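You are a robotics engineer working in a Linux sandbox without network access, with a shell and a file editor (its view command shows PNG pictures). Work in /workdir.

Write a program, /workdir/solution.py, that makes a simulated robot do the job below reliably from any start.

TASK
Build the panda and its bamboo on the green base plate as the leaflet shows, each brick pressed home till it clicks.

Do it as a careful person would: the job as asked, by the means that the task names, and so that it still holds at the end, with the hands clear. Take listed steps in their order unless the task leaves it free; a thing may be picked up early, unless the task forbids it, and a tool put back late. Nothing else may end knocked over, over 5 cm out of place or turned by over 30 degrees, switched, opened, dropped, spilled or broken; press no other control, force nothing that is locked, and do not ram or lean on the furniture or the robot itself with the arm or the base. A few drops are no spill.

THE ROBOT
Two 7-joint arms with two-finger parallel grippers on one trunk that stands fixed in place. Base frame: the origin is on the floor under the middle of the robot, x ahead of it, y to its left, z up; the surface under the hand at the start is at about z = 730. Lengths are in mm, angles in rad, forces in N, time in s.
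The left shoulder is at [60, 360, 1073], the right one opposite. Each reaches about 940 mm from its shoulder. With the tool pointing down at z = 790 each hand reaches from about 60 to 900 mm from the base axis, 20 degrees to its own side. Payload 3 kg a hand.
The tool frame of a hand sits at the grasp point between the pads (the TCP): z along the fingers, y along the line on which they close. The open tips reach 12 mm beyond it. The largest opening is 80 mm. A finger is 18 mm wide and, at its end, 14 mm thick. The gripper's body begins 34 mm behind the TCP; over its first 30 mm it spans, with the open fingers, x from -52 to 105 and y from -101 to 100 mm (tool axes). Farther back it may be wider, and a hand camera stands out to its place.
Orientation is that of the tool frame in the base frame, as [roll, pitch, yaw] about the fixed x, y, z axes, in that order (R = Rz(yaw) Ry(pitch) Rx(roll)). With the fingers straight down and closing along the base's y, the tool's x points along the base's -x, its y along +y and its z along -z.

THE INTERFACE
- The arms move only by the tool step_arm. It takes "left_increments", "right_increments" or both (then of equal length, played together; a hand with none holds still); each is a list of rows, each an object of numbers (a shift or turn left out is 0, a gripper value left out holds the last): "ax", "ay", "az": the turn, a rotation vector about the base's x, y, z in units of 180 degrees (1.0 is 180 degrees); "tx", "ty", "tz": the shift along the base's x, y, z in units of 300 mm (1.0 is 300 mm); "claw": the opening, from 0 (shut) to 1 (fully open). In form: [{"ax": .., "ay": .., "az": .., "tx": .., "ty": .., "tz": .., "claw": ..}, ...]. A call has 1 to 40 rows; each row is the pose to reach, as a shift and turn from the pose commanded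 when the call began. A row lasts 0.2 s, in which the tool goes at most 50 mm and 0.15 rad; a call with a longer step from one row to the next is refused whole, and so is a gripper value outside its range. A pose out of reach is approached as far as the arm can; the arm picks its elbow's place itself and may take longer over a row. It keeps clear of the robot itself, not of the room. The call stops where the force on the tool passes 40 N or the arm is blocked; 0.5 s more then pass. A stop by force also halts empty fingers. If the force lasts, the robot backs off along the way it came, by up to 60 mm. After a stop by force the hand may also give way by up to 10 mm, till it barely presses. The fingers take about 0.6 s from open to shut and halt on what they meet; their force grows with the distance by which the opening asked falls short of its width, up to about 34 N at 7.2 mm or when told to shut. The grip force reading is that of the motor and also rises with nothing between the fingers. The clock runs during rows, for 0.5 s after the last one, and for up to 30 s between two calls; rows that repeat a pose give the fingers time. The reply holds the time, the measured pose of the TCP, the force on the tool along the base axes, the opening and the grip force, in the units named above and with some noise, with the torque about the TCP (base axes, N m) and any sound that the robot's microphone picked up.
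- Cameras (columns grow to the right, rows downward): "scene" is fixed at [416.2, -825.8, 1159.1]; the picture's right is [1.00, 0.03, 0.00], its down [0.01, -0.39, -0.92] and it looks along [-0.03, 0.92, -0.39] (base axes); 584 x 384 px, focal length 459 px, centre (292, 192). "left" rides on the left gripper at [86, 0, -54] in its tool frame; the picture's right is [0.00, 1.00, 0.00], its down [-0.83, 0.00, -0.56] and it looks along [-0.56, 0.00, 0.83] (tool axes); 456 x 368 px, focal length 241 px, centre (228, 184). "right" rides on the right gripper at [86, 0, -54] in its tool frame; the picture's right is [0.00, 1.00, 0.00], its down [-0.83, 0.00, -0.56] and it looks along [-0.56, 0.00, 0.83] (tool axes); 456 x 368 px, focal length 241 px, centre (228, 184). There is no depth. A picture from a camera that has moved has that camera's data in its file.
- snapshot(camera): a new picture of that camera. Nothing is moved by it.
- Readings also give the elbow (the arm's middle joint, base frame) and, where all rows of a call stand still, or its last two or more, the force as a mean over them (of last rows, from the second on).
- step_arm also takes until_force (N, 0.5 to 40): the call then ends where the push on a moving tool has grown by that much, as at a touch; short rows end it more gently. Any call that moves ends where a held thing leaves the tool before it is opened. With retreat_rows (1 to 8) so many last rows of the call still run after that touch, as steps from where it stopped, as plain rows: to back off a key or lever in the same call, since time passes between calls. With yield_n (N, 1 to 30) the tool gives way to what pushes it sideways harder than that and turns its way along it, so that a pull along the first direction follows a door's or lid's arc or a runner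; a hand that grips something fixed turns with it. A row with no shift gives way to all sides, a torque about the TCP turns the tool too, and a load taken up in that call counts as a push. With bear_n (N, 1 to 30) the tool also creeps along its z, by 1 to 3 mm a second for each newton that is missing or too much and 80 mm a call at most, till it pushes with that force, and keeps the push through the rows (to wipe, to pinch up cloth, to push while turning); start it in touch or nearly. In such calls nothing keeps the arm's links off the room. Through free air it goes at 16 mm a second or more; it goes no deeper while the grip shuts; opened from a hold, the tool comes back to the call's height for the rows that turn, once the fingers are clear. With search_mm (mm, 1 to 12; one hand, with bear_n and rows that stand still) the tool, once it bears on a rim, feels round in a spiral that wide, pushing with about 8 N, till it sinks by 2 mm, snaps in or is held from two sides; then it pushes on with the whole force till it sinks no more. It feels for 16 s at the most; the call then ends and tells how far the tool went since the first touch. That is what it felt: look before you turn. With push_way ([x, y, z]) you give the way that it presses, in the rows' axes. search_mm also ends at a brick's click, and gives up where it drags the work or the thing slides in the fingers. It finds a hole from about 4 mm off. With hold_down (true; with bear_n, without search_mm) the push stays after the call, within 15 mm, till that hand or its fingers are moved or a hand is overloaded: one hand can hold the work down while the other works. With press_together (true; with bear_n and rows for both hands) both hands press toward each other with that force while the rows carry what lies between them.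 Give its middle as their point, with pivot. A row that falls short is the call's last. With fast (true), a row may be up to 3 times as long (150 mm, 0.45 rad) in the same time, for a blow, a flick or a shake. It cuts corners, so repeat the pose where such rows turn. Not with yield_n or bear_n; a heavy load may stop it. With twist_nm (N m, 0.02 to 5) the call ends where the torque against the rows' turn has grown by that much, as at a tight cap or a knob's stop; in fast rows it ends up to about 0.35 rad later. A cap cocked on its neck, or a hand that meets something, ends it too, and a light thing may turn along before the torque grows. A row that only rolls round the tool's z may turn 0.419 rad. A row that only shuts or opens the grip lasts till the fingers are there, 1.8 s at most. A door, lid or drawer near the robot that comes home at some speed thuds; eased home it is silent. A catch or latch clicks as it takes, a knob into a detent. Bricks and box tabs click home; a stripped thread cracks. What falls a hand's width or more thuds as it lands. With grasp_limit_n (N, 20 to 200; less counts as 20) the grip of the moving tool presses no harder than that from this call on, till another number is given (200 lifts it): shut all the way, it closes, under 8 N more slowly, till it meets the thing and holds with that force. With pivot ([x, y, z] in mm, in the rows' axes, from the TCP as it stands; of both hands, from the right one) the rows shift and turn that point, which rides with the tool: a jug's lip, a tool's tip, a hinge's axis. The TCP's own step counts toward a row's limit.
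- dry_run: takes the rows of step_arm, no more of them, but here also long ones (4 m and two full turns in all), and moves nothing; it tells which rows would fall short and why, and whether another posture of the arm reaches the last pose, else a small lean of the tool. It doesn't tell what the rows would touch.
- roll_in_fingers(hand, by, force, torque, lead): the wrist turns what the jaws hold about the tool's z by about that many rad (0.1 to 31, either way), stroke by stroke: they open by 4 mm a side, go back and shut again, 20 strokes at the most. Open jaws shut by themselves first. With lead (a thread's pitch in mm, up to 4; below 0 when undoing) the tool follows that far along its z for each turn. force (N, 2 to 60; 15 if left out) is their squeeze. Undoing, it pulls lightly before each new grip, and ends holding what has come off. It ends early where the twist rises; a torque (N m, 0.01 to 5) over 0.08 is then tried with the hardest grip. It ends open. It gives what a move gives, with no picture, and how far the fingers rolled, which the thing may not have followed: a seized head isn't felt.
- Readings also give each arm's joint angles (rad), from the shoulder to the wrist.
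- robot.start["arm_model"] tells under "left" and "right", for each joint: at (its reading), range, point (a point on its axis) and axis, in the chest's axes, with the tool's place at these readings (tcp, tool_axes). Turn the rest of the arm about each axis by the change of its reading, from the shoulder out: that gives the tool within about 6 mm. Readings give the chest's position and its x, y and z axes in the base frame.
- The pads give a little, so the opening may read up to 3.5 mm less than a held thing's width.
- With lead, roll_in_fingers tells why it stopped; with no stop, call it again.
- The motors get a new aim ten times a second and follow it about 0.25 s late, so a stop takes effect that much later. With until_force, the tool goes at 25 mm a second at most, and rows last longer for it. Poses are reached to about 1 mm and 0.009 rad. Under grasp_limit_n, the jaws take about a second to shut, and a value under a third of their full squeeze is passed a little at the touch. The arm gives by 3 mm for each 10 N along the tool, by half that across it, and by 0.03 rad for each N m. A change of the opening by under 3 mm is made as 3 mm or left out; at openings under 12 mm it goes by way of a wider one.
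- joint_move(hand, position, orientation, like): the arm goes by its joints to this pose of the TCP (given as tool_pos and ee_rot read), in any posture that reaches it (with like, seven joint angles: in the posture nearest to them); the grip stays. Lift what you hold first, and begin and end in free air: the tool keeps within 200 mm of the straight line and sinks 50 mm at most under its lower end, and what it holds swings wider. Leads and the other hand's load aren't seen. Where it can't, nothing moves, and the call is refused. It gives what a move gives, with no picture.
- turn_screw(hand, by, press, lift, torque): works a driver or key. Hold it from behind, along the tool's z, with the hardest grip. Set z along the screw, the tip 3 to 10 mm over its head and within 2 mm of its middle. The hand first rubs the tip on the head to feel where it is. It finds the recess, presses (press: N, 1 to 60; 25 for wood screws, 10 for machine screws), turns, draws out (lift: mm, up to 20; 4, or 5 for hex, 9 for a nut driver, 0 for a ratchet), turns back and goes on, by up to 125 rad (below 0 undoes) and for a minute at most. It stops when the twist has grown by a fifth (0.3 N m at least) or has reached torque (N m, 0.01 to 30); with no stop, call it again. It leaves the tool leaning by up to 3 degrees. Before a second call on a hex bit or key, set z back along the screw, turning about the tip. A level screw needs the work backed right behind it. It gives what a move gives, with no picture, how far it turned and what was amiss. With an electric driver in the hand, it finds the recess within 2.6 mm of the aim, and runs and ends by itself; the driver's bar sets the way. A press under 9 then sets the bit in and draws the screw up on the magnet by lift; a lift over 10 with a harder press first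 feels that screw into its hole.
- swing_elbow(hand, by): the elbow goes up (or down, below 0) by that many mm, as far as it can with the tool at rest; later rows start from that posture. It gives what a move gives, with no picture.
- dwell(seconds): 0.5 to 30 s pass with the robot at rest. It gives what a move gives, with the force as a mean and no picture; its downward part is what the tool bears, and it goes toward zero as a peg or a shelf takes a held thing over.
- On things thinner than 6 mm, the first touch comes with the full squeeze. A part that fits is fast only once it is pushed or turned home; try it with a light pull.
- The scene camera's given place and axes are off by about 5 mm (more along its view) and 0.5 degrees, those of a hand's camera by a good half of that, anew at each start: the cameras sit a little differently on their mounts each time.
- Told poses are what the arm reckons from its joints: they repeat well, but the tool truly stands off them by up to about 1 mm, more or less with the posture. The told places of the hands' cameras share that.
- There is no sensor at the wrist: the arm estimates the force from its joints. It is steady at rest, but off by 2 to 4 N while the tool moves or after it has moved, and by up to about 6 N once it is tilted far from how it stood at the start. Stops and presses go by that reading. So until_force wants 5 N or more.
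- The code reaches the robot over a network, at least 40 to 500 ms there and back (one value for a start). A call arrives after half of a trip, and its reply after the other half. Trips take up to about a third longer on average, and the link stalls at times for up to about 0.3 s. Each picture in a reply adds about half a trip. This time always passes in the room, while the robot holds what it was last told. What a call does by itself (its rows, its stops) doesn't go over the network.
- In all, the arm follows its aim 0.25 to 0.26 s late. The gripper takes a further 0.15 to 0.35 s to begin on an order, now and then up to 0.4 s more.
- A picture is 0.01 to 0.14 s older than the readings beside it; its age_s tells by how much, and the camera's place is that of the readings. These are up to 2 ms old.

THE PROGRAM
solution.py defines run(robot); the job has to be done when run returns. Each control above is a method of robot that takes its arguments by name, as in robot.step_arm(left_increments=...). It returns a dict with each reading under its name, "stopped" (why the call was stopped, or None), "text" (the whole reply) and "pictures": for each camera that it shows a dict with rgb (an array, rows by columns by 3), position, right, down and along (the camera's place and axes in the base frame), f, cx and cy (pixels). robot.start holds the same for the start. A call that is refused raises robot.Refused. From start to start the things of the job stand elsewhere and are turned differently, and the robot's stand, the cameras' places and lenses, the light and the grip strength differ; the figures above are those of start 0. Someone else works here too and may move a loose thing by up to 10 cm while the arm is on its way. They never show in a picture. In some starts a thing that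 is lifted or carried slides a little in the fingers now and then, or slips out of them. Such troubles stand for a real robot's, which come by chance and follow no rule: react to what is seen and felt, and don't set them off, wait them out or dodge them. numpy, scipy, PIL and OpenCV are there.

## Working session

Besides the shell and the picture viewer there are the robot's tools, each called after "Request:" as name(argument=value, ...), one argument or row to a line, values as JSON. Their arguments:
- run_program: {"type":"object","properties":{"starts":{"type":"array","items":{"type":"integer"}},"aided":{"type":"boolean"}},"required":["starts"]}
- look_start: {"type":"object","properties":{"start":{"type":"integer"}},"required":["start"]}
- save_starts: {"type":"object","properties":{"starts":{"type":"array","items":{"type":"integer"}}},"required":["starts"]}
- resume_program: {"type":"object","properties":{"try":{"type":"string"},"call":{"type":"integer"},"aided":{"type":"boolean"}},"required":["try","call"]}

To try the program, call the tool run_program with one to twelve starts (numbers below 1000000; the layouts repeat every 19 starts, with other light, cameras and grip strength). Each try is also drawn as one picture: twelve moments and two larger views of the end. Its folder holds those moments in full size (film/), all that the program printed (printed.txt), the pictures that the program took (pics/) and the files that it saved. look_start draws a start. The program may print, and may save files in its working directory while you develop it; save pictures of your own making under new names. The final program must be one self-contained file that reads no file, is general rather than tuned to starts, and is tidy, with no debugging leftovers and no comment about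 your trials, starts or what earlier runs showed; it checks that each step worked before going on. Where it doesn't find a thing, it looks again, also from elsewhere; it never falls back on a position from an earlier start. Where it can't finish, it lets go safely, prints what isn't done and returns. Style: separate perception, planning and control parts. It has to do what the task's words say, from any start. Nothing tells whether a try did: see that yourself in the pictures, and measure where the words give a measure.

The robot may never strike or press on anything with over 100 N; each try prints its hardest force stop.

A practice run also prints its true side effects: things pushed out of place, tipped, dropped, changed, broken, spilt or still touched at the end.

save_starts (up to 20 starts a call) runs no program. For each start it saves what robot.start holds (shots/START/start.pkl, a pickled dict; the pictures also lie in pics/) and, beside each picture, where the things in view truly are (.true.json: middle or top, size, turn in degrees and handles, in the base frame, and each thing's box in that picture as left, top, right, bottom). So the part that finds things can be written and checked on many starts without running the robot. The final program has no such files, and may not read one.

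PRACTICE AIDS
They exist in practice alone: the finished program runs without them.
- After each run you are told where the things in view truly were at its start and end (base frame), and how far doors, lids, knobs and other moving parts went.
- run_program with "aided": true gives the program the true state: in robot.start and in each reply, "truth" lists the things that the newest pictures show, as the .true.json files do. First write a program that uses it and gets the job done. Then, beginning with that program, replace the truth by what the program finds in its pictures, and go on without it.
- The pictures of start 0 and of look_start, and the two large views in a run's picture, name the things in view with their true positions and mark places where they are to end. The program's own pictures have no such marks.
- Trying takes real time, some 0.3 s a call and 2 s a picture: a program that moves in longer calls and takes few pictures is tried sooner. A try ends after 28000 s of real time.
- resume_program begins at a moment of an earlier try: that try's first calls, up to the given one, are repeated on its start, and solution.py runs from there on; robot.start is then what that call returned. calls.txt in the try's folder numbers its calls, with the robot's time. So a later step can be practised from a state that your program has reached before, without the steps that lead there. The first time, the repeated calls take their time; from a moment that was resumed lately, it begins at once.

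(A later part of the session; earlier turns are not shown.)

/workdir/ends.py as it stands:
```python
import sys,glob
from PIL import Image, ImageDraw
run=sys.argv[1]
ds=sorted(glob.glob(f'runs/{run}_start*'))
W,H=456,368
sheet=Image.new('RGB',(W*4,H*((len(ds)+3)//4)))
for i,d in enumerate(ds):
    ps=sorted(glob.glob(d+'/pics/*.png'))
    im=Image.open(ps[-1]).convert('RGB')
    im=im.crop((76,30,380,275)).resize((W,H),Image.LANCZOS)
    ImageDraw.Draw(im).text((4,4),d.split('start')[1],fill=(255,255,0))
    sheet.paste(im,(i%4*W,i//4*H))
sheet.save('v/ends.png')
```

```bash
cd /workdir && rm -f v/*.png; python3 ends.py 051; cat runs/051_start*/printed.txt
```

```text
Setback: a white 2x2 brick isn't to be found.
Setback: the brick slipped out of the fingers.
```

View /workdir/v/ends.png

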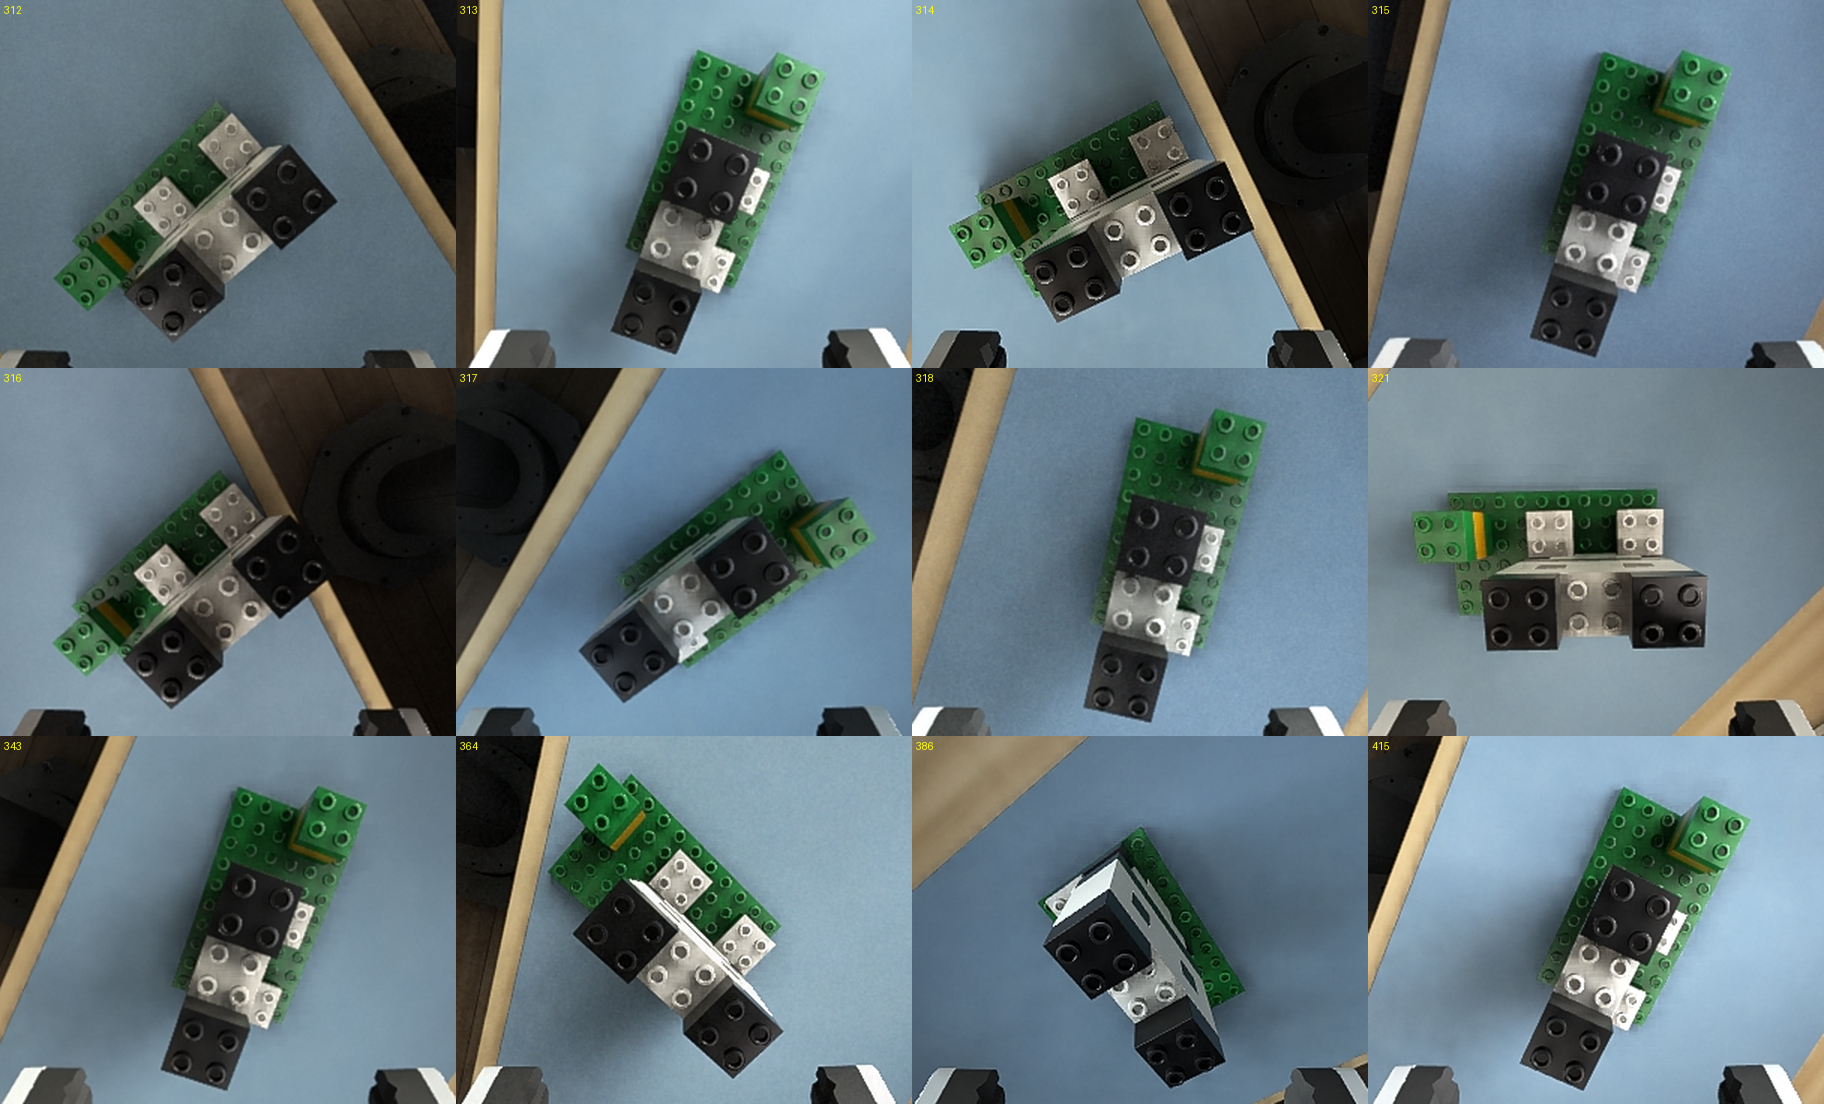

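View /workdir/runs/051_start312/film.png

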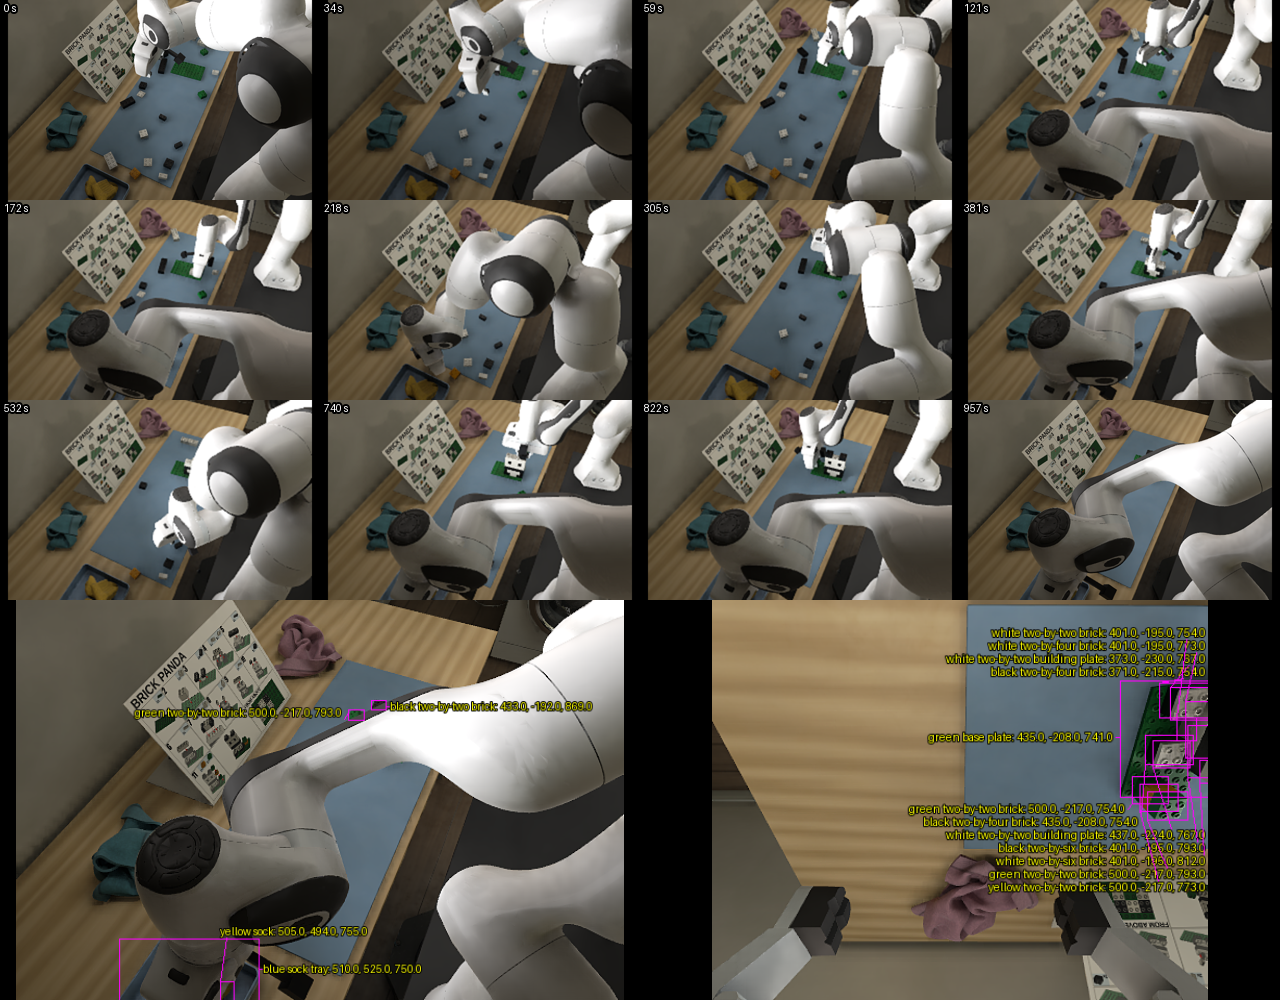

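```bash
cd /workdir && cmp solution.py runs/051_start312/solution.py && cmp solution.py runs/049_start300/solution.py && echo "solution.py is the file tried in 049 and 051"; grep -l slipped runs/049*/printed.txt runs/051*/printed.txt | wc -l; grep -c "Not done" runs/049*/printed.txt runs/051*/printed.txt | grep -v ":0"
```

```text
solution.py is the file tried in 049 and 051
6
runs/049_start301/printed.txt:1
```

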